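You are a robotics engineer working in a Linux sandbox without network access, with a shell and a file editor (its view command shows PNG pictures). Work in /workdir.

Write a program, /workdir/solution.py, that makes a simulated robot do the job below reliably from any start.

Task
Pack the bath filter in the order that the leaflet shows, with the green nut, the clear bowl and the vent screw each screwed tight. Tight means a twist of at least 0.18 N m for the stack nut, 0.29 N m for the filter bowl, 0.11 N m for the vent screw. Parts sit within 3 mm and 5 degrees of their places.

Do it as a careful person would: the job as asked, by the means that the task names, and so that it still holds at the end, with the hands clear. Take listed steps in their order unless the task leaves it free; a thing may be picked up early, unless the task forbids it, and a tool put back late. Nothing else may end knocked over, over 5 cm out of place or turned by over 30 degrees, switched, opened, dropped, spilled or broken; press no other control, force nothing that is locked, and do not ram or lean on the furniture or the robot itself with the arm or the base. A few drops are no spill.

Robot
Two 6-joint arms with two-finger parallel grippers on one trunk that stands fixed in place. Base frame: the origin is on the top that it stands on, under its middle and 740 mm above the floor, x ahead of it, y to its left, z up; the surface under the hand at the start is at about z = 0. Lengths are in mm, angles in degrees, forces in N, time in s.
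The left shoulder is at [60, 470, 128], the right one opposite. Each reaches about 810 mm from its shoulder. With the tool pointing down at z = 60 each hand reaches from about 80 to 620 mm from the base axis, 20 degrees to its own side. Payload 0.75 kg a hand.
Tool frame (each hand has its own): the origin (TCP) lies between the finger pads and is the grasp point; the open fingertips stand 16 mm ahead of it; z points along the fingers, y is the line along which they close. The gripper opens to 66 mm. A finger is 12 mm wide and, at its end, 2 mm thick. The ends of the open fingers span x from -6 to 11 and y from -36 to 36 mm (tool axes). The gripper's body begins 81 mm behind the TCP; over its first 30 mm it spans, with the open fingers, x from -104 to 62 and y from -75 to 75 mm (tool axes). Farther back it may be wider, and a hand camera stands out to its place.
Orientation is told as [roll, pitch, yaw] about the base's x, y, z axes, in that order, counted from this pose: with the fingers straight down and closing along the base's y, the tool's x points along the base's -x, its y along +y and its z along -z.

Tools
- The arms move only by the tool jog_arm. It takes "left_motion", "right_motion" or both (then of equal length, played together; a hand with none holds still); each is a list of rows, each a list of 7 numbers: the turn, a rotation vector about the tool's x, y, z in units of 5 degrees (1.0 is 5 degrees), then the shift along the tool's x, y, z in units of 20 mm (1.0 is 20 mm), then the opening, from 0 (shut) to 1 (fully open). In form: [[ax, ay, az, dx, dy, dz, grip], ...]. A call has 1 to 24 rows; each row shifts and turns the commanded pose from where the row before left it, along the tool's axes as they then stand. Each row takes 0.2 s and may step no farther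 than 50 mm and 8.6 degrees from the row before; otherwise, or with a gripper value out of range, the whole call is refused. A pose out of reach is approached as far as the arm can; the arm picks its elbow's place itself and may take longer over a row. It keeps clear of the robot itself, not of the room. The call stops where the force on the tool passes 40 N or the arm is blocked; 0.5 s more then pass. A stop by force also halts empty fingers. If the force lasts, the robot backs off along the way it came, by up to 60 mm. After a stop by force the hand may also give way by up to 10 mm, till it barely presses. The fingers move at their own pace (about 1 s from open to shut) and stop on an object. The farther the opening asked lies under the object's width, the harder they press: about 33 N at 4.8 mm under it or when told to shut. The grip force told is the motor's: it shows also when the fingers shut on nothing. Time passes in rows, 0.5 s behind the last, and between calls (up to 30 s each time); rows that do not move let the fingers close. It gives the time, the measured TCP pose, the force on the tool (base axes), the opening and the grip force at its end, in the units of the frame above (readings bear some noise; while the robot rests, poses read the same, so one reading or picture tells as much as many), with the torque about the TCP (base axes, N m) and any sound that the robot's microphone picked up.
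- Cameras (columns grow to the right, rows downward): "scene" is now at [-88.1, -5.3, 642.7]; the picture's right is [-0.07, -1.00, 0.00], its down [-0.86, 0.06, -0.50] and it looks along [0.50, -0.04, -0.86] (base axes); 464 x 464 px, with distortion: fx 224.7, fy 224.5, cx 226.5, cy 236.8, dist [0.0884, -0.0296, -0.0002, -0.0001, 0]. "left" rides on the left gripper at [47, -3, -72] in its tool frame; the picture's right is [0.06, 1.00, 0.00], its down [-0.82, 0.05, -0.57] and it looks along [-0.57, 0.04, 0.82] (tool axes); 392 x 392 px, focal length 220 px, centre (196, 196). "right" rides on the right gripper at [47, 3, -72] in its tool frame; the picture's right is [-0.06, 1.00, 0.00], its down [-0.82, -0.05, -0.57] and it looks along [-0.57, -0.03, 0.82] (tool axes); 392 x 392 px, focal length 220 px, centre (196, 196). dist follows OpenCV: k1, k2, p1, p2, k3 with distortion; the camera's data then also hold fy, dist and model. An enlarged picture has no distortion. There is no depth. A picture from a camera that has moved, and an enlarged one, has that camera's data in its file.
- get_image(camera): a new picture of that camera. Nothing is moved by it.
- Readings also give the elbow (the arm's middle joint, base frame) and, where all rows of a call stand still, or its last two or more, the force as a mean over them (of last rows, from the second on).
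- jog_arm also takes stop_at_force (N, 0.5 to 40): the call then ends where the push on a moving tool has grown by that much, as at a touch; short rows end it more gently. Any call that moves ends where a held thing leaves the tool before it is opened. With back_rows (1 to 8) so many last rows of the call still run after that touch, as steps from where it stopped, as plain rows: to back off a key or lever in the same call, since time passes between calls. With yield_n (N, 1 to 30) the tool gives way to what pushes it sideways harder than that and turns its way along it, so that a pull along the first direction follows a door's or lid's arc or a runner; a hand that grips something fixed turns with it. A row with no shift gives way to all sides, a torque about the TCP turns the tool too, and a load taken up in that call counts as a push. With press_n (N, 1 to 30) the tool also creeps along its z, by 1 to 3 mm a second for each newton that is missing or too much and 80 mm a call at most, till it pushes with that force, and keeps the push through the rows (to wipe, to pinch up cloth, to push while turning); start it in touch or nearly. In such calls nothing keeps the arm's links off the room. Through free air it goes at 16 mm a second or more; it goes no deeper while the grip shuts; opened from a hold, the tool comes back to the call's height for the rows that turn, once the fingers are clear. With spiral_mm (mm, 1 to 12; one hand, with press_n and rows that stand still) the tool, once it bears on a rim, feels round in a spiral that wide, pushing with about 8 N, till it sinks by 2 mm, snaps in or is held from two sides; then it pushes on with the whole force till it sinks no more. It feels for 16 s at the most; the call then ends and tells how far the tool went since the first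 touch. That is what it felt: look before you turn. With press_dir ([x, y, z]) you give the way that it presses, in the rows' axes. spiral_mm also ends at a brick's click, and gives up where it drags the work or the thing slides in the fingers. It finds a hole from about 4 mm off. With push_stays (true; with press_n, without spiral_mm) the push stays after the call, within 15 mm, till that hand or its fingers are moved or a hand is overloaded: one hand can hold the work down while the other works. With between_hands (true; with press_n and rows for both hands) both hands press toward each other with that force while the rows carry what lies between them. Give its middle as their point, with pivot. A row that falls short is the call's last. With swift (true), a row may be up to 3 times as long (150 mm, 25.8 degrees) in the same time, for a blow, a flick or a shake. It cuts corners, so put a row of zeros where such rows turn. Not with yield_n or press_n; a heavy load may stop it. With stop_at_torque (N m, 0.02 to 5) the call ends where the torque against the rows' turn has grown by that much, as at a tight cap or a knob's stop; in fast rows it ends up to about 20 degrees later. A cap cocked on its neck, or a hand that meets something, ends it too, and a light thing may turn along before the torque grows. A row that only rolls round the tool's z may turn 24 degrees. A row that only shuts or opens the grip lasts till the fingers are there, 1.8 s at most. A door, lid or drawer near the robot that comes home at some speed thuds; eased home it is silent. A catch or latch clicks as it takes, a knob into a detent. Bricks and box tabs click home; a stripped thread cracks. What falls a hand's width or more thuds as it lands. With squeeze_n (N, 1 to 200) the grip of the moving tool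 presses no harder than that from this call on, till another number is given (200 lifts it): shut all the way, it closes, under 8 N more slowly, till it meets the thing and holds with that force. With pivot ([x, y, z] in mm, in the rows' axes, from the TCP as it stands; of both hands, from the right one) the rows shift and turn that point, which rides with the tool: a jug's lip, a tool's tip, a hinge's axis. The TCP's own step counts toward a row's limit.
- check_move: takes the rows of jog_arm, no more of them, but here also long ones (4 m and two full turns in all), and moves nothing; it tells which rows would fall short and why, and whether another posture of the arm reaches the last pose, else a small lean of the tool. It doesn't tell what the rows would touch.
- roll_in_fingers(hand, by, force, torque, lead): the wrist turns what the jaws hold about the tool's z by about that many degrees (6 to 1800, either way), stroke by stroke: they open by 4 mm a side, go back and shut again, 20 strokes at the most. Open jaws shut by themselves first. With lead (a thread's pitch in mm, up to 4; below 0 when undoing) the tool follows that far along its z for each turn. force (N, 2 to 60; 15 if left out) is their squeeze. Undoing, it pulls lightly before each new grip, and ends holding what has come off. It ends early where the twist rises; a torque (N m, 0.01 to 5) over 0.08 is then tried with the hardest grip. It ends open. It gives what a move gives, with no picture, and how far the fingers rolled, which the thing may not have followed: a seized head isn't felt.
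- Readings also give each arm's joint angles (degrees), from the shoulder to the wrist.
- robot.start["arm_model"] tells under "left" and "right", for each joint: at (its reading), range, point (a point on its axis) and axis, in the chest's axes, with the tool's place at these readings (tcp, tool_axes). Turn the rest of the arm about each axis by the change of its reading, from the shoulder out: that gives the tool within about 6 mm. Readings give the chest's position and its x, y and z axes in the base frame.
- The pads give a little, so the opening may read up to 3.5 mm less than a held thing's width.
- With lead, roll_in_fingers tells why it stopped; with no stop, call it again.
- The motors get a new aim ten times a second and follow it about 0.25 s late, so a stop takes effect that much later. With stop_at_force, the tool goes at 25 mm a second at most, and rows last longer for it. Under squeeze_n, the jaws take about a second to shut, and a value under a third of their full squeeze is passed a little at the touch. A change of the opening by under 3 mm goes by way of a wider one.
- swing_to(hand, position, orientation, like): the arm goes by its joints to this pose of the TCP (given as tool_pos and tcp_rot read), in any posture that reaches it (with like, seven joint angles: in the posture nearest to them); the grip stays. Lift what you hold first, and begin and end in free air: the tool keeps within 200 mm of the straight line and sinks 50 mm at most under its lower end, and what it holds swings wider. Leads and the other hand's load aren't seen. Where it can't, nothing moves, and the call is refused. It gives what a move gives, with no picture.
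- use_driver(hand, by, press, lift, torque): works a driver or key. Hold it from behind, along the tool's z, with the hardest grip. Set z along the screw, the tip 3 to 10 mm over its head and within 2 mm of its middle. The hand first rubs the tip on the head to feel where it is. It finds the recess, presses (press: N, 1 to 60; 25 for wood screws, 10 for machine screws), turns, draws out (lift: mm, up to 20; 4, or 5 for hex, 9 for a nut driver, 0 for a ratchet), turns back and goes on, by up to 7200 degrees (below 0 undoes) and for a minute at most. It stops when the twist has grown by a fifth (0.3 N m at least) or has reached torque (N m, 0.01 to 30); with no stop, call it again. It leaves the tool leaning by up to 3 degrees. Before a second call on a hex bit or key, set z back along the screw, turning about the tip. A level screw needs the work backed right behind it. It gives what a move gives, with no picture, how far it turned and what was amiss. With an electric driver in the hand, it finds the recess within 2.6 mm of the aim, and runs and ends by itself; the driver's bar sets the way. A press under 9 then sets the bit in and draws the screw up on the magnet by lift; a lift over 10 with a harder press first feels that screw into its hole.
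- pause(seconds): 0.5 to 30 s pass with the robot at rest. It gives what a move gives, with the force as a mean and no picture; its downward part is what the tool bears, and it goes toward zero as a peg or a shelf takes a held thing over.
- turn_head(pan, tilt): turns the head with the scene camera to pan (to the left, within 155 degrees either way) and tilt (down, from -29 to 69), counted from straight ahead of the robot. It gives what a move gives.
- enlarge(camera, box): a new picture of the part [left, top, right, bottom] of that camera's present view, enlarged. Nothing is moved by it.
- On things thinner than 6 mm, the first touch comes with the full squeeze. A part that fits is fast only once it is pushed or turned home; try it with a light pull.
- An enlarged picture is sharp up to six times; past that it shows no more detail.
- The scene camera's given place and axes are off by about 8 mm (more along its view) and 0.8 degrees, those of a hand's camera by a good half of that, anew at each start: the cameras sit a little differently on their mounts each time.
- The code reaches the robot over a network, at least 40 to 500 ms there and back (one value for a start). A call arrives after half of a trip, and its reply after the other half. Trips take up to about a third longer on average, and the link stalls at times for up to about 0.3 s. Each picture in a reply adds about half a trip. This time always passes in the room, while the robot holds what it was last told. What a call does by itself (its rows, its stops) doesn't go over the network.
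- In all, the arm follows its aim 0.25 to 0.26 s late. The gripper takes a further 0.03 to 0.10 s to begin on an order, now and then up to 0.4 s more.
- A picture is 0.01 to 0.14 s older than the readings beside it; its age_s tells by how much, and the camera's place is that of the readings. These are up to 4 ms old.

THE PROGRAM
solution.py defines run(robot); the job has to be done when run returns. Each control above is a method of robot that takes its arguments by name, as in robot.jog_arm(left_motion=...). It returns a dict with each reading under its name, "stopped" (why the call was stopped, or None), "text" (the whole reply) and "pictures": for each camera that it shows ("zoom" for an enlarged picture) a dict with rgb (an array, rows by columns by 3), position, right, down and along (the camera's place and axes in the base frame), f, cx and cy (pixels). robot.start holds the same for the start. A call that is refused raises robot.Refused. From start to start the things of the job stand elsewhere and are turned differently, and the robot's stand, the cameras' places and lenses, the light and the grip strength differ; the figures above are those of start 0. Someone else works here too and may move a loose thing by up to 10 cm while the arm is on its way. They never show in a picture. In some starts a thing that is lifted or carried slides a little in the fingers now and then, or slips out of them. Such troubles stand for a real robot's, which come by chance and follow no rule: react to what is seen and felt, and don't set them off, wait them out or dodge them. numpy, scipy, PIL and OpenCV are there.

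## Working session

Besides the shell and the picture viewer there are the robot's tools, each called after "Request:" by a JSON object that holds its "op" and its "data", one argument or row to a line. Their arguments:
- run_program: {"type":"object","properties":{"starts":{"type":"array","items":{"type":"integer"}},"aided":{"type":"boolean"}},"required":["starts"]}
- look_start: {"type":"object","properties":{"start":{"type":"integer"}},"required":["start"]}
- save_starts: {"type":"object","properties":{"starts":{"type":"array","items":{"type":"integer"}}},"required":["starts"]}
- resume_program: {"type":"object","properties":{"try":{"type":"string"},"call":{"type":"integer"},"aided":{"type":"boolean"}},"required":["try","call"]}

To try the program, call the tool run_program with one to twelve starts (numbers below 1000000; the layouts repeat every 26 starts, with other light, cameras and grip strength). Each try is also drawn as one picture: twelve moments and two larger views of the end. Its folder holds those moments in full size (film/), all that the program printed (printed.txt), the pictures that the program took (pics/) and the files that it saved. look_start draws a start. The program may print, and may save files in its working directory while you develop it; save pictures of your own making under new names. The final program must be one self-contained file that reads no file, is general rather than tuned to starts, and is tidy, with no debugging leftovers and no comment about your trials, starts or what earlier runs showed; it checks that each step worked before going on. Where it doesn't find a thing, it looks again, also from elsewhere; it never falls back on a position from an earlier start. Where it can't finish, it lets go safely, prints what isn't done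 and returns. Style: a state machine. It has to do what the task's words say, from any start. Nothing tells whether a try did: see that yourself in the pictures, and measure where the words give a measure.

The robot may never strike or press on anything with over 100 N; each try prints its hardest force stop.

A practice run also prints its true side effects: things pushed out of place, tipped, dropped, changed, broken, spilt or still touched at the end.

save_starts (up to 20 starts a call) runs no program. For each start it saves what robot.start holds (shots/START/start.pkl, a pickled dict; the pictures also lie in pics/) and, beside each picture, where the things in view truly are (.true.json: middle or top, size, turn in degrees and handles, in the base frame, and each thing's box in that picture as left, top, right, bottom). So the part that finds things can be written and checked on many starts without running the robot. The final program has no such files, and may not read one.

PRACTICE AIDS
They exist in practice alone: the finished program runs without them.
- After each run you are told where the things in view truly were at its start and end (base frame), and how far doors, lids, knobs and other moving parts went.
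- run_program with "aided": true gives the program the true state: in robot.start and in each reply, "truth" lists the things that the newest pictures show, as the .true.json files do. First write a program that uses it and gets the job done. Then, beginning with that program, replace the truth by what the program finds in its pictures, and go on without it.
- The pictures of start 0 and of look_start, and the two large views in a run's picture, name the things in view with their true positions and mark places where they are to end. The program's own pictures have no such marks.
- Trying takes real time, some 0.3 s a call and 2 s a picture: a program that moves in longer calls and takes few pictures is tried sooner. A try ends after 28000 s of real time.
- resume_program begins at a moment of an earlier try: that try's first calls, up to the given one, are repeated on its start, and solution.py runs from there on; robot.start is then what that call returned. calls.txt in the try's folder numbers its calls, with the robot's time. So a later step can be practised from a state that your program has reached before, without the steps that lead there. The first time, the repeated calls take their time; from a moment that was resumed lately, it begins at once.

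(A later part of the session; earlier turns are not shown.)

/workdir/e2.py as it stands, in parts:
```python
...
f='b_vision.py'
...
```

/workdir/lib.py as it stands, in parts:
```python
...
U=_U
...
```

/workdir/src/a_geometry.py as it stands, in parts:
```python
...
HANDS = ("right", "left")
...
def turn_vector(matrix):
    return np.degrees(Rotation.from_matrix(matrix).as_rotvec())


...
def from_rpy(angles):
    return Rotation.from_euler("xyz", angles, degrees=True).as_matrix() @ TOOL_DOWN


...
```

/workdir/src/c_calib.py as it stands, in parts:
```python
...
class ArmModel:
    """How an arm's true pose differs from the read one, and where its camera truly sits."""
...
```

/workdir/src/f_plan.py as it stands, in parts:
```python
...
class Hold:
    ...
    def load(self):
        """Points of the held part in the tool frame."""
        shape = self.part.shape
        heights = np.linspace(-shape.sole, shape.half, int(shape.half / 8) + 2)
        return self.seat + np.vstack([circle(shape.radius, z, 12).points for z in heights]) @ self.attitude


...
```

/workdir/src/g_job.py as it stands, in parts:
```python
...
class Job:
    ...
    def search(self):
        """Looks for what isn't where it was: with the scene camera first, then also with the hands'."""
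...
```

```bash
cd /workdir && sed -n 330,640p src/g_job.py; cat src/h_run.py; cat devrun.py
```

```text
            self.park(arm)
        return self.choose

    def choose(self):
        """Settles which part to fetch with which hand, and whether it has to be set in a better place first."""
        self.tries += 1
        if self.tries > MOST_TRIES:
            return self.give_up
        parts = [part for part in self.world.parts if part.kind == self.step.kind]
        if not parts:
            return self.search
        if any(near_robot(part.centre) for part in parts):
            self.park_both()
        holds = [hold for part in parts for hold in self.working_holds(part)]
        room, self.heading, self.hold = best_grasp(self.world, holds)
        self.aside = room < 1.5 or self.hold.part.tilt > MOST_SWING
        if not holds:
            parts = [part for part in self.world.parts if part.kind == "filter bowl"]
        if self.aside:
            others = [hold for part in parts for arm in self.arms.values() for hold in moving_holds(arm, part)]
            room, self.heading, self.hold = best_grasp(self.world, others)
        if self.hold is None:
            self.world.parts = [part for part in self.world.parts if part not in parts]
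            return self.search
        self.log("choose", self.step.kind, self.hold.arm.hand, self.hold.part.centre, room, self.heading, self.hold.lean, self.aside)
        return self.approach

    def search(self):
        """Looks for what isn't where it was: with the scene camera first, then also with the hands'."""
        self.searches += 1
        if self.searches > 5:
            return self.give_up
        whole, views = self.overview(PANS[self.searches % len(PANS)])
        if self.searches > 1:
            views += self.look_around(self.world.head.centre)
        for view in views:
            self.world.notice(view, kinds=self.loose_kinds)
        bowl = self.step.kind != "vent screw" and find_bowl(views)
        if bowl and norm((bowl.centre - self.world.head.centre)[:2]) > BOX_HALF:
            self.world.parts = [part for part in self.world.parts if part.kind != "filter bowl"]
            self.world.add(Part("filter bowl", at_height(bowl.centre, BOWL.middle)))
        self.log("search", [(p.kind[:4], p.centre[:2].round()) for p in self.world.parts], view=whole)
        return self.choose

    def relocate(self, fit, view):
        """Takes over where a picture from the hand shows the chosen part; gives how far that is from before."""
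        part = self.hold.part
        anchor = (part.shape.half - 4) * UP if part.kind == "filter bowl" else 0
        before, part.centre = part.centre, on_level(view.eye, fit.centre + anchor, (part.centre + anchor)[2]) - anchor
        return norm(part.centre - before)

    def approach(self):
        """Goes over the part and checks that it, and what lies about it, is as planned."""
        hold, arm, part = self.hold, self.hold.arm, self.hold.part
        arm.resume()
        arm.grip = hold.opening / FULL_OPENING
        planned, known = part.centre, list(self.world.parts)
        if not self.travel(planned + (hold.depth + LOOK_GAP) * UP, loaded=False):
            part.failures.append((arm.hand, self.heading))
            return self.choose
        view = self.cameras.picture(arm.hand)
        self.world.notice(view, kinds=self.loose_kinds, around=planned, within=100)
        new = [other for other in self.world.parts if other not in known]
        view.screens = [fingers(*view.tool, view.opening)]
        fit = fit_lying(view, part.kind, part.centre) if part.shape.tumbles else \
            fit_outline([view], part.kind, part.centre, spread=(6, 6, 3))
        self.log("look", fit and (fit.centre - planned, fit.visible, fit.support, fit.tilt, bearing(fit.axes[:, 1]) - 90), [(p.kind, p.centre) for p in new], view=view, fit=fit)
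        if fit is None or fit.support < 0.45:
            self.world.parts.remove(part)
            return self.choose if any(other.kind == part.kind for other in new) else self.search
        turned = angle_between(fit.axes[:, 2], part.axes[:, 2]) > 15
        if part.shape.tumbles:
            part.rest(round(fit.tilt), bearing(fit.axes[:, 1]) - 90)
        self.relocate(fit, view)
        return self.choose if norm(part.centre - planned) > 5 or turned or new else self.grasp

    def grasp(self):
        """Looks again from close by, takes the part and lifts it."""
        hold, arm, part = self.hold, self.hold.arm, self.hold.part
        self.bring(part.centre + (hold.depth + 5) * UP)
        view = self.cameras.picture(arm.hand)
        view.screens = [fingers(*view.tool, view.opening)]
        fit = fit_outline([view], part.kind, part.centre, part.axes, 2.5, (3, 3, 1.5), by_colour=False)
        self.log("rod", fit and (fit.centre - part.centre, fit.visible, fit.support), view=view, fit=fit)
        if fit is None or fit.support < 0.45 or self.relocate(fit, view) > 6:
            return self.back_off
        self.sink_to(part.centre)
        self.centre_on(part.centre, 2.0)
        if self.miss(part.centre)[2] < -3.5 or norm(self.miss(part.centre)[:2]) > 3.5:
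            return self.back_off
        self.log("force", arm.force)
        if arm.force[2] > 12:
            arm.nudge(np.array([np.nan, np.nan, 1.5]), learn=0)
        arm.set_opening(0)
        self.log("shut", arm.opening, self.miss(part.centre))
        if not self.holding():
            return self.back_off
        self.bring(part.centre + 45 * UP, 12)
        self.world.parts.remove(part)
        if not self.holding():
            return self.lost
        if hold.swing:
            part.rest(part.tilt - abs(hold.swing), part.toward)
            self.hold = hold.swung()
        return self.set_aside if self.aside else self.carry

    def back_off(self):
        """Gives up this grasp."""
        part = self.hold.part
        self.open_and_rise()
        part.failures.append((self.hold.arm.hand, self.heading))
        if len(part.failures) >= 3:
            self.world.parts.remove(part)
        return self.choose

    def lost(self):
        """The part has left the fingers."""
        self.log("LOST", self.hold.arm.opening, self.hold.arm.pose[0])
        self.hold.arm.let_go(self.hold.opening)
        self.searches = 0
        return self.search

    def set_aside(self):
        if self.put_down():
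            self.open_and_rise()
            return self.choose
        return self.give_up if self.holding() else self.lost

    def carry(self):
        self.heading = working_heading(self.world, self.hold, self.step)
        self.pokes = self.doubts = 0
        arrived = self.heading is not None and self.travel(self.on_axis(self.step.entry), loaded=True)
        if not self.holding():
            return self.lost
        return self.align if arrived else self.set_aside

    # ------------------------------------------------------------------------ states: fitting

    def align(self):
        """Measures how the part lies in the fingers, just over what it is to go on."""
        hover = self.on_axis(self.step.hover)
        if norm(self.miss(hover)) > 6:
            self.bring(hover)
        fit = self.measure() if self.holding() else None
        if not self.holding():
            return self.release
        if fit and fit.support > self.step.sure:
            self.hold.correct(fit)
        else:
            self.doubts += 1
        fit_to_go = in_range(self.hold.joints(self.on_axis(self.step.mouth), self.heading)) \
            and (self.step.pitch or self.hold.lean > self.step.lean - 6)
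        if fit_to_go and self.pokes < len(FEELERS) and self.doubts < 2:
            return self.insert
        self.hold.arm.move(self.hold.arm.pose[0] + max(self.miss(self.on_axis(self.step.entry))[2], 0) * UP)
        return self.set_aside

    def insert(self):
        """Sets the part gently on the rod, the boss, the stack or the hole, and feels whether it goes on."""
        arm, step = self.hold.arm, self.step
        mouth = self.on_axis(step.mouth) + FEELERS[self.pokes] @ about_z(self.heading).T
        self.pokes += 1
        if self.miss(mouth)[2] < -20:
            self.bring(mouth + 14 * UP)
        self.sink_to(mouth + 4 * UP)
        self.centre_on(mouth + 4 * UP, 0.5)
        arm.nudge(self.miss(mouth - 6.5 * UP), rows=5, learn=0)
        self.log("entered", self.miss(mouth) @ about_z(self.heading))
        if not self.holding():
            return self.release
        if step.kind in SMALL_SCREWS:
            return self.start_thread
        return self.lower if self.miss(mouth)[2] > 2.5 else self.align

    def lower(self):
        """Leads the part down to where it rests."""
        step, past_collar = self.step, ROD_COLLAR - 10
        for level in [past_collar] * (step.rest + 3 < past_collar < step.mouth) + [step.rest]:
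            goal = self.on_axis(level + 0.5)
            for offset in FEELERS[1:8]:
                self.sink_to(goal + offset, 7)
                if not self.holding() or self.miss(goal)[2] > -2.8:
                    break
                self.bring(self.hold.part_pose()[0] + 9 * UP, 4)
        self.level, self.strokes, self.tight = step.rest + 1, 0, False
        return self.screw if step.pitch and self.holding() else self.release

    def start_thread(self):
        """Turns the nut or screw under a light push, and makes sure that it has caught before letting go of it."""
        arm, step = self.hold.arm, self.step
        start = arm.q[5]
        arm.spin(STROKE, 6, drop=step.mouth - step.rest + 3, stop_at_torque=0.3)
        depth = self.miss(self.on_axis(step.mouth))[2]
        caught = depth > 4 or (self.holding() and self.anchored())
        self.log("started", arm.q[5], depth, self.miss(self.on_axis(step.mouth)), caught, arm.twist)
        if not self.holding():
            return self.release
        if caught:
            self.level = np.clip(step.mouth - depth, step.rest - 0.5, step.mouth)
            self.strokes, self.tight = 0, False
            return self.screw
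        arm.move(arm.pose[0] + 6 * UP)
        arm.spin(start, 8)
        return self.align

    def regrip(self):
        """Lets go, winds the wrist back and grips the part anew, with the tool as upright as the reach allows."""
        arm, kind = self.hold.arm, self.step.kind
        arm.let_go(self.hold.opening)
        arm.resume()
        pinch = self.world.head.centre + (self.level + SCREW_LEVEL[kind] + FINGERTIP + 0.5 - PINCH) * UP
        axes = leaning(outward(arm.hand, pinch), least_lean(arm, pinch))
        low, high = (arm.model.joints_for(pinch - PINCH * axes[:, 2] + lift * UP, axes) for lift in (0, 4))
        arm.sweep([np.r_[high[:5], arm.q[5]], np.r_[high[:5], -STROKE]])
        for _ in range(3):
            arm.follow(np.linspace(np.r_[high[:5], -STROKE], np.r_[low[:5], -STROKE], 3))
            p, axes = arm.pose
            miss = pinch - p - PINCH * axes[:, 2]
            self.log("  regrip", miss, arm.q)
            if norm(miss[:2]) < 2 and abs(miss[2]) < 1.8:
                break
        arm.set_opening(0)

    def screw(self):
        """One stroke, which ends where the twist rises."""
        arm, step = self.hold.arm, self.step
        if self.strokes == 0 or arm.q[5] > STROKE - 40:
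            self.strokes += 1
            if self.strokes > (step.rest - step.seat) / step.pitch * 180 / STROKE + 4:
                return self.release
            self.regrip()
        if not self.holding():
            return self.release
        start, last_turn = arm.q[5], self.level - step.seat < 1.2 * step.pitch + 2.5
        drop = min(step.pitch * (STROKE - start) / 360, self.level - step.seat)
        reply = arm.spin(STROKE, 4 if last_turn else 8, drop, stop_at_torque=0.13)
        self.level = max(self.level - step.pitch * (arm.q[5] - start) / 360, step.seat)
        self.log("stroke", self.level, arm.q[5], arm.twist, arm.opening, arm.pose[0] - self.world.head.centre)
        return self.tighten if reply["stopped"] or arm.twist > 0.15 else self.screw

    def tighten(self):
        """Turns on by little steps until the wrist's torque, less its friction, is well over what counts as tight."""
        arm, needed = self.hold.arm, self.step.twist
        wanted, twists = 1.3 * needed + 0.12, []
        while len(twists) < 10 and arm.q[5] < JOINT_RANGE[1, 5] - 3 and self.holding():
            arm.spin(arm.q[5] + 2 + wanted / Arm.ROLL_STIFFNESS, 1.5)
            twists.append(arm.twist)
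            self.log("  twist", arm.q[5], arm.twist, arm.opening)
            if twists[-1] >= wanted or max(twists[-2:]) < 0.12:
                break
        self.tight = max(twists, default=0) >= (wanted if len(twists) < 10 else needed + 0.12)
        return self.release if self.tight else self.screw

    def release(self):
        """Opens the fingers and draws the hand back along them."""
        arm = self.hold.arm
        arm.let_go(self.hold.opening)
        if abs(arm.q[5]) > 30:
            arm.spin(0, 8)
        self.withdraw(45)
        return self.inspect

    def inspect(self):
        """Checks that the part sits in its place before the next step begins."""
        step = self.step
        height = self.fitted_height()
        if height is None:
            self.withdraw(35)
            return self.lost
        if step.pitch and not (self.tight and height < 4):
            self.tries += 1
            self.level, self.strokes = step.seat + max(height, 0), 0
            return self.screw if self.tries <= MOST_TRIES else self.give_up
        if height > 4:
            return self.give_up
        middle = self.on_axis(step.seat)[2]
        self.world.fitted += [(radius, 0, middle + high) for radius, _, high in sections(step.kind)]
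        self.withdraw(35)
        self.done += 1
        self.tries = self.searches = 0
        self.tight = False
        return self.choose if self.done < len(STEPS) else self.finish

    def finish(self):
        self.park_both()
        print("The filter is packed, and its nut, bowl and vent screw are tight.")

    def give_up(self):
        """Sets down what is held, clears the hands and tells what is left."""
        if self.hold and self.hold.arm.grip == 0:
            to_mouth = self.miss(self.on_axis(self.step.mouth))
            if self.holding() and (to_mouth[2] < 0 or norm(to_mouth[:2]) > 5):
                self.put_down()
            self.open_and_rise()
        self.park_both()
        print("Not done:", ", ".join(step.kind for step in STEPS[self.done:]))


def run(robot):
    job = Job(robot)
    state = job.survey
    while state:
        try:
            state = state()
        except robot.Refused as refusal:
            print("A move was refused:", refusal)
            for arm in job.arms.values():
                arm.command = None
            state = None if state == job.give_up else job.give_up


# ---- development harness
import pickle, os, traceback
np.set_printoptions(suppress=True, precision=2, linewidth=200)
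class Counting:
    def __init__(s, robot): s._r = robot; s.n = 0; s.start = robot.start; s.Refused = robot.Refused; s.last = robot.start
    def __getattr__(s, k):
        f = getattr(s._r, k)
        def call(**kw):
            s.n += 1
            s.last = f(**kw)
            r = s.last
            with open('replies.txt', 'a') as fo:
                fo.write('%d %s %s %s\n' % (s.n, k, {a: (len(b) if 'motion' in a else b) for a, b in kw.items()}, ' '.join('%s=%s' % (a.replace('contact_', ''), r[a]) for a in r if a.split('_')[0] in HANDS and (a.split('_')[0] + '_motion' in kw or a.split('_')[0] == kw.get('hand')) and 'elbow' not in a)))
            if 'crack' in r.get('text','') or 'thud' in r.get('text','') or 'click' in r.get('text',''):
                with open('log.txt', 'a') as fo: fo.write('%4d SOUND %s\n' % (s.n, [l for l in r['text'].split('\n') if 'crack' in l or 'thud' in l or 'click' in l]))
            odd = [l for l in r.get('text', '').split('\n') if k != 'check_move' and any(w in l for w in ('short', 'reach', 'body', 'slid', 'slip'))]
            if odd:
                with open('log.txt', 'a') as fo: fo.write('%4d ODD %s %s\n' % (s.n, k, odd))
            if r.get('stopped'):
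                with open('log.txt', 'a') as fo: fo.write('%4d STOP %s %s\n' % (s.n, k, r['stopped']))
            return s.last
        return call
def _fmt(x):
    if isinstance(x, (float, np.floating)): return '%.2f' % x
    if isinstance(x, (tuple, list)): return '(' + ', '.join(map(_fmt, x)) + ')'
    return str(x)
def _log(self, *a, view=None, fit=None):
    tag = ''
    if view is not None:
        _log.k += 1; tag = ' [v%d]' % _log.k
        im = cv2.resize(np.clip(view.rgb, 0, 255).astype(np.uint8), None, fx=2, fy=2, interpolation=cv2.INTER_CUBIC)
        for f in (fit if isinstance(fit, list) else [fit]):
            if f:
                o = (rims if a[0] == 'rod' else part_outline)(f.kind, (view.eye - f.centre) @ f.axes); P = f.centre + o.points @ f.axes.T
                for u in np.clip(view.project(P[view.unscreened(P)]), -99, 999) * 2 - .5: cv2.circle(im, tuple(np.int32(u * 16)), 24, (0, 255, 255), -1, cv2.LINE_AA, 4)
        cv2.putText(im, '%d %s' % (_log.k, a[0]), (5, 25), 0, 0.8, (255, 255, 0), 2)
        cv2.imwrite('v%03d.jpg' % _log.k, im[..., ::-1])
        d = dict(view.__dict__); d['rgb'] = view.rgb.astype(np.uint8); d['colour'] = None; d['cues'] = {}; d['masks'] = {}; d['screens'] = []
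        pickle.dump((d, [f and dict(f.__dict__) for f in (fit if isinstance(fit, list) else [fit])]), open('v%03d.pkl' % _log.k, 'wb'))
    with open('log.txt', 'a') as f: f.write('%4d %6.1f ' % (self.robot.n, self.robot.last.get('clock', 0)) + ' '.join(map(_fmt, a)) + tag + '\n')
_log.k = 0
Job.log = _log
class _P(pickle.Pickler):
    def persistent_id(s, o):
        if isinstance(o, Counting): return 'robot'
        if isinstance(o, type) and o.__name__ in globals() and globals()[o.__name__] is o and o.__module__ == Job.__module__: return 'class:' + o.__name__
class _U(pickle.Unpickler):
    def persistent_load(s, k): return s.robot if k == 'robot' else globals()[k[6:]]
def run(robot):
    robot = Counting(robot)
    if RESUME:
        u = _U(open(RESUME, 'rb')); u.robot = robot
        job, name, robot.n = u.load()
        state = getattr(job, STATE or name)
    else:
        job = Job(robot); state = job.survey
    while state:
        job.log('==', state.__name__, job.done)
        _P(open('s%04d_%s.pkl' % (robot.n, state.__name__), 'wb')).dump((job, state.__name__, robot.n))
        try: state = state()
        except Exception:
            job.log(traceback.format_exc()); print(traceback.format_exc()[-600:]); break
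    import resource
    print('ended at step', job.done, 'peak MB', resource.getrusage(0).ru_maxrss // 1024, 'cpu', int(resource.getrusage(0).ru_utime))
RESUME = STATE = None
```

Request:
{"op": "save_starts", "data": {
  "starts": [122,138,123,116]
}}

```text
shots/122: start.pkl, pics/000_scene.true.json, pics/000_right.true.json, pics/000_left.true.json
shots/138: start.pkl, pics/000_scene.true.json, pics/000_right.true.json, pics/000_left.true.json
shots/123: start.pkl, pics/000_scene.true.json, pics/000_right.true.json, pics/000_left.true.json
shots/116: start.pkl, pics/000_scene.true.json, pics/000_right.true.json, pics/000_left.true.json
```

```bash
cd /workdir && ls runs/045_start122 | head -20; ls runs/045_start122/pics | head; cat lib.py; cat tm.py; cat t21.py; cat e40.py; cat vv.py
```

```text
calls.txt
film
film.png
log.txt
pics
printed.txt
replies.txt
s0000_survey.pkl
s0050_gauge.pkl
s0058_approach.pkl
s0058_choose.pkl
s0061_grasp.pkl
s0066_set_aside.pkl
s0072_approach.pkl
s0072_choose.pkl
s0076_grasp.pkl
s0082_carry.pkl
s0083_align.pkl
s0089_insert.pkl
s0092_align.pkl
000_left.json
000_left.png
000_right.json
000_right.png
000_scene.json
000_scene.png
008_scene.json
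008_scene.png
009_zoom.json
009_zoom.png
import sys,time,pickle,glob,os
os.environ['OMP_NUM_THREADS']='1';os.environ['OPENBLAS_NUM_THREADS']='1'
exec(compile(''.join(open(f).read() for f in sorted(glob.glob('/workdir/src/[a-z]_*.py'))),'/workdir/solution.py','exec'))
from PIL import Image
np.set_printoptions(suppress=True,linewidth=180,precision=2)
STARTS=[0,1,2,3,4,5,7,8,9,10,11,12]
class FakeRobot:
    def __init__(s,start): s.start=start
def getlog(s):
    L=pickle.load(open(sorted(glob.glob(f'/workdir/runs/01[3-5]_start{s}/log.pkl'))[0],'rb'))
    arms={h:Arm(FakeRobot(L['start']),h) for h in HANDS}
    models={'scene':SceneModel(),**{h:a.model for h,a in arms.items()}};last={}
    def mk(c,P,own=True):
        v=View(P,c,arms.get(c));models[c].place(v)
        if own:
            col=v.bench_colour();v.balance(col if col is not None else last[c].bench);last[c]=v
        else: v.balance(last[c].bench_colour_in(v))
        return v
    S=mk('scene',L['scene'])
    views=[mk(c,P,c!='scene') for c,P in L['views']];near=[(mk(c,P),mk(c,Z,False)) for c,P,Z in L['near']]
    return L,models,S,views,near
def draw(v,lines,K=3,c=None,half=None,gain=1.2):
    im=cv2.resize(np.clip(v.rgb*gain,0,255).astype(np.uint8),None,fx=K,fy=K,interpolation=cv2.INTER_CUBIC)
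    for L in lines:
        for u in np.clip(v.project(np.array(L,float)),-99,999)*K-.5: cv2.circle(im,tuple(np.int32(u*16)),12,(255,0,0),-1,cv2.LINE_AA,4)
    if c is not None:
        half=np.array(half)*np.ones(2,int);u=np.clip(v.project(np.array(c,float))*K,half,v.size*K-half).astype(int);im=im[u[1]-half[1]:u[1]+half[1],u[0]-half[0]:u[0]+half[0]]
    return im
def tile(ims,cols,path='/workdir/v/a.png'):
    h=max(i.shape[0] for i in ims);w=max(i.shape[1] for i in ims);out=np.zeros((h*-(-len(ims)//cols),w*cols,3),np.uint8)
    for k,i in enumerate(ims): out[k//cols*h:k//cols*h+i.shape[0],k%cols*w:k%cols*w+i.shape[1]]=i
    Image.fromarray(out).save(path)
def getcal(s):
    L,models,S,views,near=getlog(s)
    for k,v in pickle.load(open(f'/workdir/v/cal{s}.pkl','rb')).items(): models[k].values=v
    for v in [S]+views+[x for n in near for x in n]: models[v.camera].place(v)
    return L,models,S,views,near
def getview(run,k):
    d,fits=pickle.load(open(f'/workdir/runs/{run}/v{k:03d}.pkl','rb'))
    v=View.__new__(View);v.__dict__.update(d);v.balance(v.bench)
    return v,[f and Fit(**f) for f in fits]
class _U(pickle.Unpickler):
    def persistent_load(s,k):
        if k=='robot': return None
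        return globals()[k[6:]]
U=_U
def getstate(run,name,n=None):
    fs=sorted(glob.glob(f'/workdir/runs/{run}/s*_{name}.pkl'))
    return [_U(open(f,'rb')).load() for f in fs]
def logged(run,tag):
    import re
    return [(int(l.split()[0]),int(re.search(r'\[v(\d+)\]',l).group(1))) for l in open(f'/workdir/runs/{run}/log.txt') if len(l.split())>2 and l.split()[2]==tag and '[v' in l]
def scatter(x,y,flag,title='',size=380):
    im=np.full((size,size,3),255,np.uint8);x=np.array(x,float);y=np.array(y,float)
    u=30+(x-x.min())/np.ptp(x)*(size-45);v=size-25-(y-y.min())/np.ptp(y)*(size-50)
    for a,b,f in zip(u,v,flag): cv2.circle(im,(int(a),int(b)),2,(220,0,0) if f else (0,160,0),-1)
    for t in np.linspace(0,1,5):
        cv2.putText(im,'%.3g'%(x.min()+t*np.ptp(x)),(int(15+t*(size-50)),size-5),0,.35,(0,0,0));cv2.putText(im,'%.3g'%(y.min()+t*np.ptp(y)),(0,int(size-25-t*(size-50))),0,.35,(0,0,0))
    cv2.putText(im,title,(60,14),0,.45,(0,0,200));return im
def measures(run):
    """(job, own, side, centre, axes) for each logged measure."""
    import re
    L=open(f'/workdir/runs/{run}/log.txt').read().split('\n');out=[]
    for i,l in enumerate(L):
        if '== align' in l and i+5<len(L):
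            ks=[int(re.search(r'\[v(\d+)\]',x).group(1)) for x in L[i+1:i+7] if ' rod [v' in x]
            if len(ks)<2: continue
            job=_U(open(f'/workdir/runs/{run}/s{int(l.split()[0]):04d}_align.pkl','rb')).load()[0]
            vs=[getview(run,k)[0] for k in ks[:2]]
            for v in vs:
                ax=v.axes;job.cameras.models[v.camera].place(v);v.axes=ax
            p,axes=vs[0].tool
            stack=[c for c in job.world.fitted if c[0]==21]
            for v in vs: v.screens=[fingers(p,axes,vs[0].opening),solid([(BOSS_RADIUS-2,0,BOSS_TOP-2),*stack[-1:]],job.world.head.centre)]
            out.append((job,vs[0],vs[1],p+axes@job.hold.seat,axes@job.hold.attitude.T,ks))
    return out
def rimpts(v,f):
    o=rims(f.kind,(v.eye-f.centre)@f.axes);P=f.centre+o.points@f.axes.T;return P[v.unscreened(P)]
from lib import *
import types
def one(m):
    job,own,side,centre,axes,ks=m
    job.close_views=lambda *a:[own,side]; job.hold.part_pose=lambda:(centre,axes); job.camera_errors={}
    logs=[]; job.log=lambda *a,**k: logs.append(a)
    fit=job.measure()
    errs=[a[2] for a in logs if a[0]=='  error']
    return fit,errs
if __name__=='__main__':
    ims=[]
    for run in sys.argv[2:]:
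        for m in measures(run):
            job,own,side,centre,axes,ks=m
            if sys.argv[1]!='all' and job.step.kind[:4] not in sys.argv[1]: continue
            fit,errs=one(m)
            print(run,ks[0],job.step.kind[:5],fit and ((fit.centre-centre)@about_z(job.heading),round(fit.tilt,1),round(fit.visible,2),round(fit.support,2)),*errs)
            lm=Fit(*job.landmark(),job.world.head.axes,1,1)
            for v in (own,side): ims.append(cv2.resize(draw(v,[rimpts(v,f) for f in (fit,lm) if f],2),(330,330),interpolation=cv2.INTER_AREA))
    tile(ims[:24],4)
from lib import *
import json
def wholes(run):
    fs=sorted(glob.glob(f'/workdir/runs/{run}/pics/*.json'),key=lambda f:int(os.path.basename(f).split('_')[0]))
    js=[json.load(open(f)) for f in fs]
    return [(j,fs[i-1],js[i-1]) for i,(f,j) in enumerate(zip(fs,js)) if 'zoom' in f]
def whole_of(ws,zoom,job):
    for j,f,w in ws:
        if abs(j['f']-zoom.focal[0])<.2 and norm(np.array(j['position'])-zoom.told[0])<.2 and abs(j['cx']-zoom.centre[0])<.2 and 'zoom' not in f:
            z=np.array(Image.open(f.replace('.json','.png')).convert('RGB'))
            v=View({**w,'rgb':z},zoom.camera);v.joints=zoom.joints;v.opening=zoom.opening
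            job.cameras.models[v.camera].place(v);v.balance(job.cameras.bench[v.camera]);v.screens=list(zoom.screens)
            return v
def coarse(view,things,axes,reach=5):
    across=unit(np.cross(things[0][1]-view.eye,UP))
    shifts=shift_grid((across,reach,0.5),(UP,3,0.5))
    match=sum(rim_match(view,k,c,axes,shifts) for k,c in things)
    b=match.argmax()
    far=np.abs((shifts-shifts[b])@across)>1.6
    return -shifts[b],match[b]/match[far].max()
if __name__=='__main__':
  for run in sys.argv[1:]:
    ws=wholes(run);out=[]
    for job,own,side,centre,axes,ks in measures(run):
        v=whole_of(ws,side,job)
        if v is None: continue
        hc=job.world.head.centre
        e0=camera_error(side,*job.landmark(),job.world.head.axes,5)
        e1,m1=coarse(v,[('rod',hc)],job.world.head.axes)
        v.screens=[]
        k=min(job.done-1,11)
        e2,m2=coarse(v,[(STEPS[k].kind,hc+STEPS[k].middle(STEPS[k].seat))],np.eye(3)) if k>0 else (np.zeros(3),0)
        across=unit(np.cross(hc-v.eye,UP))
        out.append('%d%s %s|%.1f,%.1f(%.2f)|%.1f,%.1f(%.2f)'%(job.done,v.camera[0],'%.1f,%.1f'%(e0@across,e0[2]) if e0 is not None else None,e1@across,e1[2],m1,e2@across,e2[2],m2))
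    print(run,'  '.join(list(dict((o.split()[0],o) for o in out).values())))
from ed import *
import re
def edit(name, pairs):
    p=f'/workdir/src/{name}.py'; s=open(p).read()
    for a,b in pairs:
        assert s.count(a)==1,(name,s.count(a),a)
        s=s.replace(a,b)
    open(p,'w').write(s)
import sys,cv2,numpy as np
# usage: vv.py cols size run:k,k,k ...
cols,size=int(sys.argv[1]),int(sys.argv[2]);ims=[]
for a in sys.argv[3:]:
    r,ks=a.split(':');r=r if '_' in r else r
    for k in ks.split(','):
        im=cv2.imread(f'/workdir/runs/{r}/v{int(k):03d}.jpg');ims.append(cv2.resize(im,(size,size),interpolation=cv2.INTER_AREA))
out=np.zeros((size*-(-len(ims)//cols),size*cols,3),np.uint8)
for k,i in enumerate(ims): out[k//cols*size:k//cols*size+size,k%cols*size:k%cols*size+size]=i
cv2.imwrite('/workdir/v/a.png',out)
```

```bash
cd /workdir && cat > t24.py <<'E'
from lib import *
import json
for run in sorted(glob.glob('/workdir/runs/04[45]_start*')):
    job=U(open(run+'/s0000_survey.pkl','rb')).load()[0]
    ages=[json.load(open(run+f'/pics/000_{h}.json')).get('age_s') for h in HANDS]
    print(os.path.basename(run),[a.camera_bias for a in job.arms.values()],ages)
E
python3 t24.py; cat runs/045_start122/pics/000_left.json; echo; sed -n 1,12p runs/045_start122/replies.txt | cut -c1-400
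```

```text
044_start104 [array([-0.31, -0.9 , -0.46]), array([ 0.19, -0.02,  0.53])] [0.051, 0.052]
044_start105 [array([ 0.73,  0.59, -0.77]), array([ 0.06, -0.17,  1.11])] [0.103, 0.105]
044_start106 [array([-0.49,  0.3 , -0.58]), array([ 0.06, -0.07,  0.83])] [0.096, 0.096]
044_start107 [array([-0.91, -0.13, -0.56]), array([ 0.31, -0.05,  0.8 ])] [0.021, 0.017]
044_start108 [array([ 0.02,  0.8 , -0.59]), array([ 0.19, -0.23,  0.82])] [0.108, 0.128]
044_start109 [array([-0.26, -1.28, -0.63]), array([-0.17,  0.14,  0.72])] [0.101, 0.106]
044_start110 [array([-0.57, -0.21, -0.47]), array([0.13, 0.09, 0.65])] [0.131, 0.122]
044_start111 [array([ 0.92, -0.32, -0.48]), array([-0.15,  0.09,  0.93])] [0.026, 0.035]
044_start112 [array([-0.29,  0.5 , -0.48]), array([ 0.09, -0.12,  0.73])] [0.047, 0.047]
044_start113 [array([ 0.89, -0.  , -0.46]), array([-0.01,  0.05,  0.72])] [0.042, 0.029]
044_start114 [array([ 0.31, -0.48, -0.49]), array([-0.01,  0.2 ,  0.73])] [0.029, 0.046]
044_start115 [array([ 0.59,  0.58, -0.66]), array([-0.01, -0.3 ,  0.63])] [0.024, 0.05]
045_start116 [array([-0.39, -0.7 , -0.78]), array([-0.11,  0.35,  0.92])] [0.035, 0.038]
045_start117 [array([ 0.12, -0.4 , -0.59]), array([-0.21,  0.52,  0.64])] [0.046, 0.02]
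045_start118 [array([ 0.72, -0.92, -0.58]), array([0.19, 0.18, 0.6 ])] [0.071, 0.087]
045_start119 [array([-0.98, -0.6 , -0.69]), array([-0.01,  0.28,  0.73])] [0.02, 0.032]
045_start120 [array([-0.56,  0.42, -0.79]), array([0.05, 0.09, 0.71])] [0.046, 0.052]
045_start121 [array([ 0.97, -0.27, -0.66]), array([-0.09,  0.2 ,  1.02])] [0.028, 0.049]
045_start122 [array([-0.39, -0.46, -1.32]), array([ 2.82,  0.22, -3.09])] [0.03, 0.052]
045_start123 [array([ 0.33, -1.13, -0.87]), array([0.32, 0.37, 0.53])] [0.123, 0.103]
045_start124 [array([ 0.8 , -0.31, -0.75]), array([-0.11,  0.12,  1.04])] [0.025, 0.031]
045_start125 [array([-1.05, -0.31, -0.19]), array([0.06, 0.03, 0.71])] [0.051, 0.03]
045_start131 [array([-0.67,  0.39, -0.07]), array([0.33, 0.13, 0.53])] [0.092, 0.105]
045_start138 [array([ 0.61, -0.6 , -0.58]), array([0.09, 0.15, 0.62])] [0.129, 0.136]
{"position": [231.0, 82.4, 347.7], "right": [-0.0532, 0.9985, 0.0118], "down": [0.821, 0.037, 0.5696], "along": [0.5684, 0.04, -0.8218], "f": 220.2, "cx": 196.0, "cy": 196.0, "age_s": 0.052}
1 swing_to {'hand': 'right', 'position': [310.01412795772455, -167.4675421120024, 287.2083342275299], 'orientation': [0.4004634378553412, -0.03625065584097703, 0.20668276274662575], 'like': [50.4, 8.6, 0.0, 69.3, 0.2, 103.1, 50.1]} right_tool_pos=[310.8, -166.6, 279.0] right_tcp_rot=[-0.7, 0.8, 0.2] right_force=[-1.8, -2.0, -3.2] right_moment=[0.23, -0.13, 0.02] right_width=66.0 right_grip_force=0
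2 jog_arm {'right_motion': 15} right_tool_pos=[280.8, -469.1, 321.2] right_tcp_rot=[0.1, 0.0, -0.2] right_force=[7.6, 0.7, 6.6] right_moment=[-0.13, -0.28, -0.06] right_width=66.0 right_grip_force=0.1 right_joint angles=[0.1, -23.3, 0.0, 95.1, 0.1, 108.3, 0.2]
3 swing_to {'hand': 'left', 'position': [274.2387203822243, 87.31703595145736, 288.8516766380986], 'orientation': [-0.5418085052559971, -0.3067024588464676, -0.4010111818608069], 'like': [60.7, 19.5, 0.0, 53.5, 0.1, 107.8, 60.3]} left_tool_pos=[275.3, 85.6, 278.4] left_tcp_rot=[0.7, 0.4, -0.3] left_force=[-3.3, 6.9, -6.8] left_moment=[-0.26, -0.21, -0.03] left_width=66.0 left_grip_force=0.0 left_j
4 jog_arm {'left_motion': 18} left_tool_pos=[280.3, 468.4, 320.2] left_tcp_rot=[-0.1, 0.2, 0.0] left_force=[6.2, 0.5, 5.7] left_moment=[-0.06, 0.13, -0.01] left_width=66.0 left_grip_force=0.2 left_joint angles=[0.4, -23.3, 0.0, 95.3, 0.1, 108.3, 0.4]
5 turn_head {'pan': -15, 'tilt': 56} 
6 get_image {'camera': 'scene'} 
7 enlarge {'camera': 'scene', 'box': [107, 183, 203, 279]} 
8 enlarge {'camera': 'scene', 'box': [169, 173, 261, 265]} 
9 enlarge {'camera': 'scene', 'box': [225, 163, 313, 251]} 
10 enlarge {'camera': 'scene', 'box': [102, 242, 220, 360]} 
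11 enlarge {'camera': 'scene', 'box': [178, 226, 290, 338]} 
12 enlarge {'camera': 'scene', 'box': [247, 212, 353, 318]} 
```

```bash
cd /workdir && awk '/== align 7/{f=1} f{print; n++} n>70{exit}' runs/045_start122/log.txt | cut -c1-200
```

```text
 377  601.8 == align 7
 382    0.0   error left [ 0.06  0.04 -0.21]
 382    0.0   error right [ 0.12 -0.09 -0.39]
 382    0.0 rod [v53]
 382    0.0 rod [v54]
 382    0.0 held 40.80 ([-0.87 -2.85  3.11], 0.86, 0.72, 0.76)
 382    0.0 == insert 7
 384  611.0   sink [ 0.06 -1.1   0.7 ]
 384  611.0   centre [ 0.06 -1.1   0.7 ]
 385  612.0   centre [-1.3  -0.72  0.46]
 386  613.2   centre [-0.43 -0.65  1.34]
 387  614.2   centre [ 0.4  -0.34  1.83]
 388  615.2   centre [0.25 0.22 1.64]
 389  617.0 entered [-0.97  0.27  1.68]
 389  617.0 == align 7
 394    0.0   error left [ 0.09  0.06 -0.54]
 394    0.0   error right [ 0.07 -0.05 -0.11]
 394    0.0 rod [v55]
 394    0.0 rod [v56]
 394    0.0 held 40.80 ([ 2.33 -2.34  2.07], 0.47, 0.72, 0.78)
 394    0.0 == insert 7
 396  623.6   sink [ 0.35 -0.63  3.54]
 396  623.6   centre [ 0.35 -0.63  3.54]
 397  624.6   centre [ 0.21 -0.22 -0.26]
 398  626.4 entered [-0.75  0.08  1.41]
 398  626.4 == align 7
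 403    0.0   error left [0.17 0.11 0.02]
 403    0.0   error right [ 0.07 -0.05 -0.16]
 403    0.0 rod [v57]
 403    0.0 rod [v58]
 403    0.0 held 40.80 ([ 2.71 -2.28  1.24], 0.36, 0.72, 0.78)
 403    0.0 == insert 7
 405  633.0   sink [ 0.01 -0.12  2.09]
 405  633.0   centre [ 0.01 -0.12  2.09]
 406  634.9 entered [-1.51  0.21  1.62]
 406  634.9 == align 7
 411    0.0   error left [ 0.09  0.06 -0.68]
 411    0.0   error right [ 0.04 -0.03 -0.07]
 411    0.0 rod [v59]
 411    0.0 rod [v60]
 411    0.0 held 40.80 ([ 2.34 -2.36  2.3 ], 0.21, 0.71, 0.77)
 411    0.0 == insert 7
 413  641.3   sink [-0.09  0.19  0.86]
 413  641.3   centre [-0.09  0.19  0.86]
 414  643.1 entered [-1.1   0.4   1.43]
 414  643.1 == align 7
 419    0.0   error left [0.2  0.14 0.01]
 419    0.0   error right [ 0.08 -0.06 -0.41]
 419    0.0 rod [v61]
 419    0.0 rod [v62]
 419    0.0 held 40.80 ([ 2.82 -2.33  1.02], 0.27, 0.71, 0.78)
 419    0.0 == insert 7
 421  649.6   sink [ 0.36 -0.26  1.65]
 421  649.6   centre [ 0.36 -0.26  1.65]
 422  651.5 entered [-0.79 -0.24  1.8 ]
 422  651.5 == align 7
 427    0.0   error left [ 0.07  0.05 -0.18]
 427    0.0   error right [-0.05  0.04 -0.46]
 427    0.0 rod [v63]
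 427    0.0 rod [v64]
 427    0.0 held 40.80 ([ 2.48 -2.57  2.04], 0.30, 0.72, 0.82)
 427    0.0 == insert 7
 429  657.8   sink [-0.94 -0.38 -1.74]
 430  658.9   sink [ 0.82 -0.22  4.91]
 430  658.9   centre [ 0.82 -0.22  4.91]
 431  659.9   centre [0.66 0.46 0.03]
 432  660.9   centre [-1.78  0.29  0.67]
 433  661.9   centre [0.01 0.36 4.23]
 434  663.7 entered [-0.6   0.46  1.77]
 434  663.7 == align 7
 439    0.0   error left [ 0.11  0.08 -0.2 ]
```

```bash
cd /workdir && cat > t25.py <<'E'
from lib import *
import json,re
def biases(run):
    last={};out={h:[] for h in HANDS}
    pics=sorted(glob.glob(f'/workdir/runs/{run}/pics/*.json'),key=lambda f:int(os.path.basename(f).split('_')[0]))
    hp=[f for f in pics if not os.path.basename(f).startswith('000') and f.split('_')[-1][:-5] in HANDS]
    k=0
    for l in open(f'/workdir/runs/{run}/replies.txt'):
        for h in HANDS:
            m=re.search(h+r'_tool_pos=(\[.*?\]) '+h+r'_tcp_rot=(\[.*?\])',l)
            if m: last[h]=(np.array(eval(m.group(1))),from_rpy(eval(m.group(2))))
        m=re.match(r"(\d+) get_image \{'camera': '(left|right)'",l)
        if m:
            h=m.group(2); j=json.load(open(hp[k])); assert h in hp[k]; k+=1
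            mount=ArmModel(h).mount
            p,axes=last[h]
            ax=np.array([j[a] for a in ('right','down','along')]).T
            tool=ax@mount[1].T
            out[h].append(np.r_[int(m.group(1)),np.array(j['position'])-p-axes@mount[0],turn_vector(axes.T@tool),turn_vector(tool@axes.T)])
    return {h:np.array(v) for h,v in out.items()}
if __name__=='__main__':
    for run in sys.argv[1:]:
        job=U(open(f'/workdir/runs/{run}/s0000_survey.pkl','rb')).load()[0]
        for h,b in biases(run).items():
            print(run,h,'start',job.arms[h].camera_bias,'median',np.median(b[:,1:],0),'mad',np.median(np.abs(b[:,1:4]-np.median(b[:,1:4],0)),0),'max',np.abs(b[:,1:4]-np.median(b[:,1:4],0)).max(0))
            if len(sys.argv)==2: print(b[:14])
E
python3 t25.py 045_start122; python3 t25.py 045_start116 045_start123 045_start138 045_start117
python3 - <<'E'
import pickle
s=pickle.load(open('/workdir/shots/122/start.pkl','rb'))
print({k:v for k,v in s.items() if k not in('pictures','arm_model','text','truth')})
E
```

```text
045_start122 right start [-0.39 -0.46 -1.32] median [-0.53 -0.3  -1.39  0.01 -0.02 -0.02  0.   -0.03  0.  ] mad [0.42 0.44 0.4 ] max [0.98 1.04 1.92]
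[[ 14.    -0.79   0.04  -1.54   0.     0.03   0.03  -0.    -0.02  -0.03]
 [ 16.    -0.95  -0.06  -1.01  -0.02  -0.01   0.07  -0.01   0.01  -0.07]
 [ 18.    -0.48   0.33  -0.97   0.21  -0.14   0.13   0.1   -0.2   -0.17]
 [ 20.    -0.31  -0.53  -1.12  -0.01   0.04   0.04   0.02   0.03  -0.04]
 [ 22.    -0.51  -0.92  -1.92  -0.03  -0.03  -0.09   0.04  -0.04   0.09]
 [ 24.     0.1   -0.08  -1.62   0.02   0.02   0.03  -0.02   0.01  -0.03]
 [ 26.    -0.13  -0.44  -1.12   0.02  -0.03   0.01  -0.02  -0.02  -0.02]
 [ 29.    -0.93  -0.01  -1.04  -0.03  -0.04   0.01  -0.02   0.04   0.  ]
 [ 52.    -0.21   0.23  -0.94   0.07   0.02  -0.04  -0.06  -0.05  -0.01]
 [ 61.     0.06   0.58  -0.7    0.01  -0.05  -0.01   0.03  -0.03  -0.  ]
 [ 63.    -0.26   0.5   -1.38   0.01   0.01   0.02  -0.01   0.    -0.02]
 [ 88.    -0.61   0.4   -0.93   0.08  -0.03  -0.04  -0.03  -0.09  -0.02]
 [ 96.    -1.01  -0.2   -1.63   0.09   0.01  -0.07  -0.07  -0.08  -0.  ]
 [116.    -1.51  -0.5   -1.73   0.08  -0.06  -0.14  -0.05  -0.16   0.05]]
045_start122 left start [ 2.82  0.22 -3.09] median [ 1.96 -3.13 -1.34  0.01  0.01  0.02  0.    0.   -0.02] mad [0.24 0.23 0.35] max [3.44 4.84 3.65]
[[ 33.    -1.43  -2.67  -2.89  -0.24   0.09   0.15  -0.15  -0.21  -0.15]
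 [ 35.    -1.23  -1.78  -2.98   0.02   0.04   0.04   0.04  -0.    -0.04]
 [ 37.     1.74  -2.92  -2.09  -0.05  -0.    -0.05   0.    -0.04   0.06]
 [ 39.     1.7    1.71  -2.8    0.03   0.03   0.06  -0.04   0.03  -0.05]
 [ 41.     2.55  -0.94  -2.47  -0.02  -0.04   0.04   0.01  -0.05  -0.03]
 [ 43.     2.56  -0.67  -2.5   -0.03  -0.01  -0.03   0.03  -0.02   0.03]
 [ 45.     2.47  -0.98  -2.57   0.07   0.03   0.02  -0.07   0.    -0.04]
 [ 48.    -1.48  -1.49  -2.88   0.03  -0.02   0.01   0.03   0.02  -0.01]
 [ 56.     2.39  -3.79  -0.22  -0.02   0.02  -0.03   0.02   0.02   0.04]
 [ 76.     0.56  -3.91  -1.29  -0.09  -0.04  -0.03  -0.03  -0.07   0.08]
 [ 78.     1.13  -3.53  -0.96   0.03   0.02   0.01   0.01   0.02  -0.02]
 [ 86.     2.13  -2.81  -3.03  -0.01   0.12   0.01   0.11   0.05  -0.01]
 [ 94.     2.16  -3.27  -1.06  -0.01  -0.03   0.06  -0.01  -0.05  -0.04]
 [114.     1.96  -2.82  -1.26  -0.01   0.    -0.04   0.     0.01   0.04]]
045_start116 right start [-0.39 -0.7  -0.78] median [-0.42 -0.77 -0.71  0.03 -0.01 -0.    0.   -0.04 -0.02] mad [0.14 0.13 0.29] max [1.02 0.89 2.27]
045_start116 left start [-0.11  0.35  0.92] median [ 0.01  0.14  0.64 -0.01 -0.03  0.03 -0.01 -0.04 -0.02] mad [0.15 0.14 0.19] max [1.1  1.17 1.4 ]
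045_start123 right start [ 0.33 -1.13 -0.87] median [ 0.22 -1.07 -0.72 -0.08 -0.02  0.03  0.07  0.07 -0.01] mad [0.12 0.09 0.12] max [0.51 0.83 1.55]
045_start123 left start [0.32 0.37 0.53] median [-0.08  0.03  0.76  0.    0.09  0.01  0.09  0.05 -0.01] mad [0.14 0.1  0.19] max [0.63 0.99 5.81]
045_start138 right start [ 0.61 -0.6  -0.58] median [ 0.44 -0.55 -0.58  0.02  0.07  0.04 -0.08  0.04 -0.05] mad [0.18 0.16 0.19] max [0.6  1.23 3.93]
045_start138 left start [0.09 0.15 0.62] median [-0.13  0.12  0.55  0.06 -0.01  0.03 -0.04  0.04 -0.06] mad [0.14 0.14 0.16] max [0.6  0.79 1.9 ]
045_start117 right start [ 0.12 -0.4  -0.59] median [ 0.36 -0.61 -0.57 -0.06  0.03  0.03  0.02  0.08 -0.01] mad [0.15 0.18 0.16] max [0.8  0.52 0.95]
045_start117 left start [-0.21  0.52  0.64] median [-0.12  0.18  0.56  0.04  0.04 -0.02  0.02  0.07 -0.01] mad [0.2  0.16 0.15] max [1.63 1.37 4.99]
{'stopped': None, 'clock': 0.0, 'left_tool_pos': [275.2, 85.6, 279.0], 'left_tcp_rot': [0.7, 0.4, -0.4], 'left_contact_force': [0.0, -0.5, 0.7], 'left_moment': [0.08, 0.04, -0.02], 'left_width': 66.0, 'left_grip_force': 0.0, 'left_joint angles': [60.7, 19.5, 0.0, 53.5, 0.1, 107.8, 60.3], 'left_elbow': [136.9, 333.0, 391.1], 'right_tool_pos': [310.9, -166.4, 279.0], 'right_tcp_rot': [-0.6, 0.8, 0.2], 'right_contact_force': [-0.8, 0.0, 0.1], 'right_moment': [0.02, 0.0, 0.03], 'right_width': 66.0, 'right_grip_force': 0.0, 'right_joint angles': [50.4, 8.6, 0.0, 69.3, 0.2, 103.1, 50.1], 'right_elbow': [126.0, -390.1, 415.9], 'chest position': [0.1, -0.0, 128.0], 'chest axes': [[1.0, -0.0002, 0.0], [0.0002, 1.0, 0.0], [0.0, 0.0, 1.0]], 'head pan, tilt': [-17.6, 59.9]}
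```

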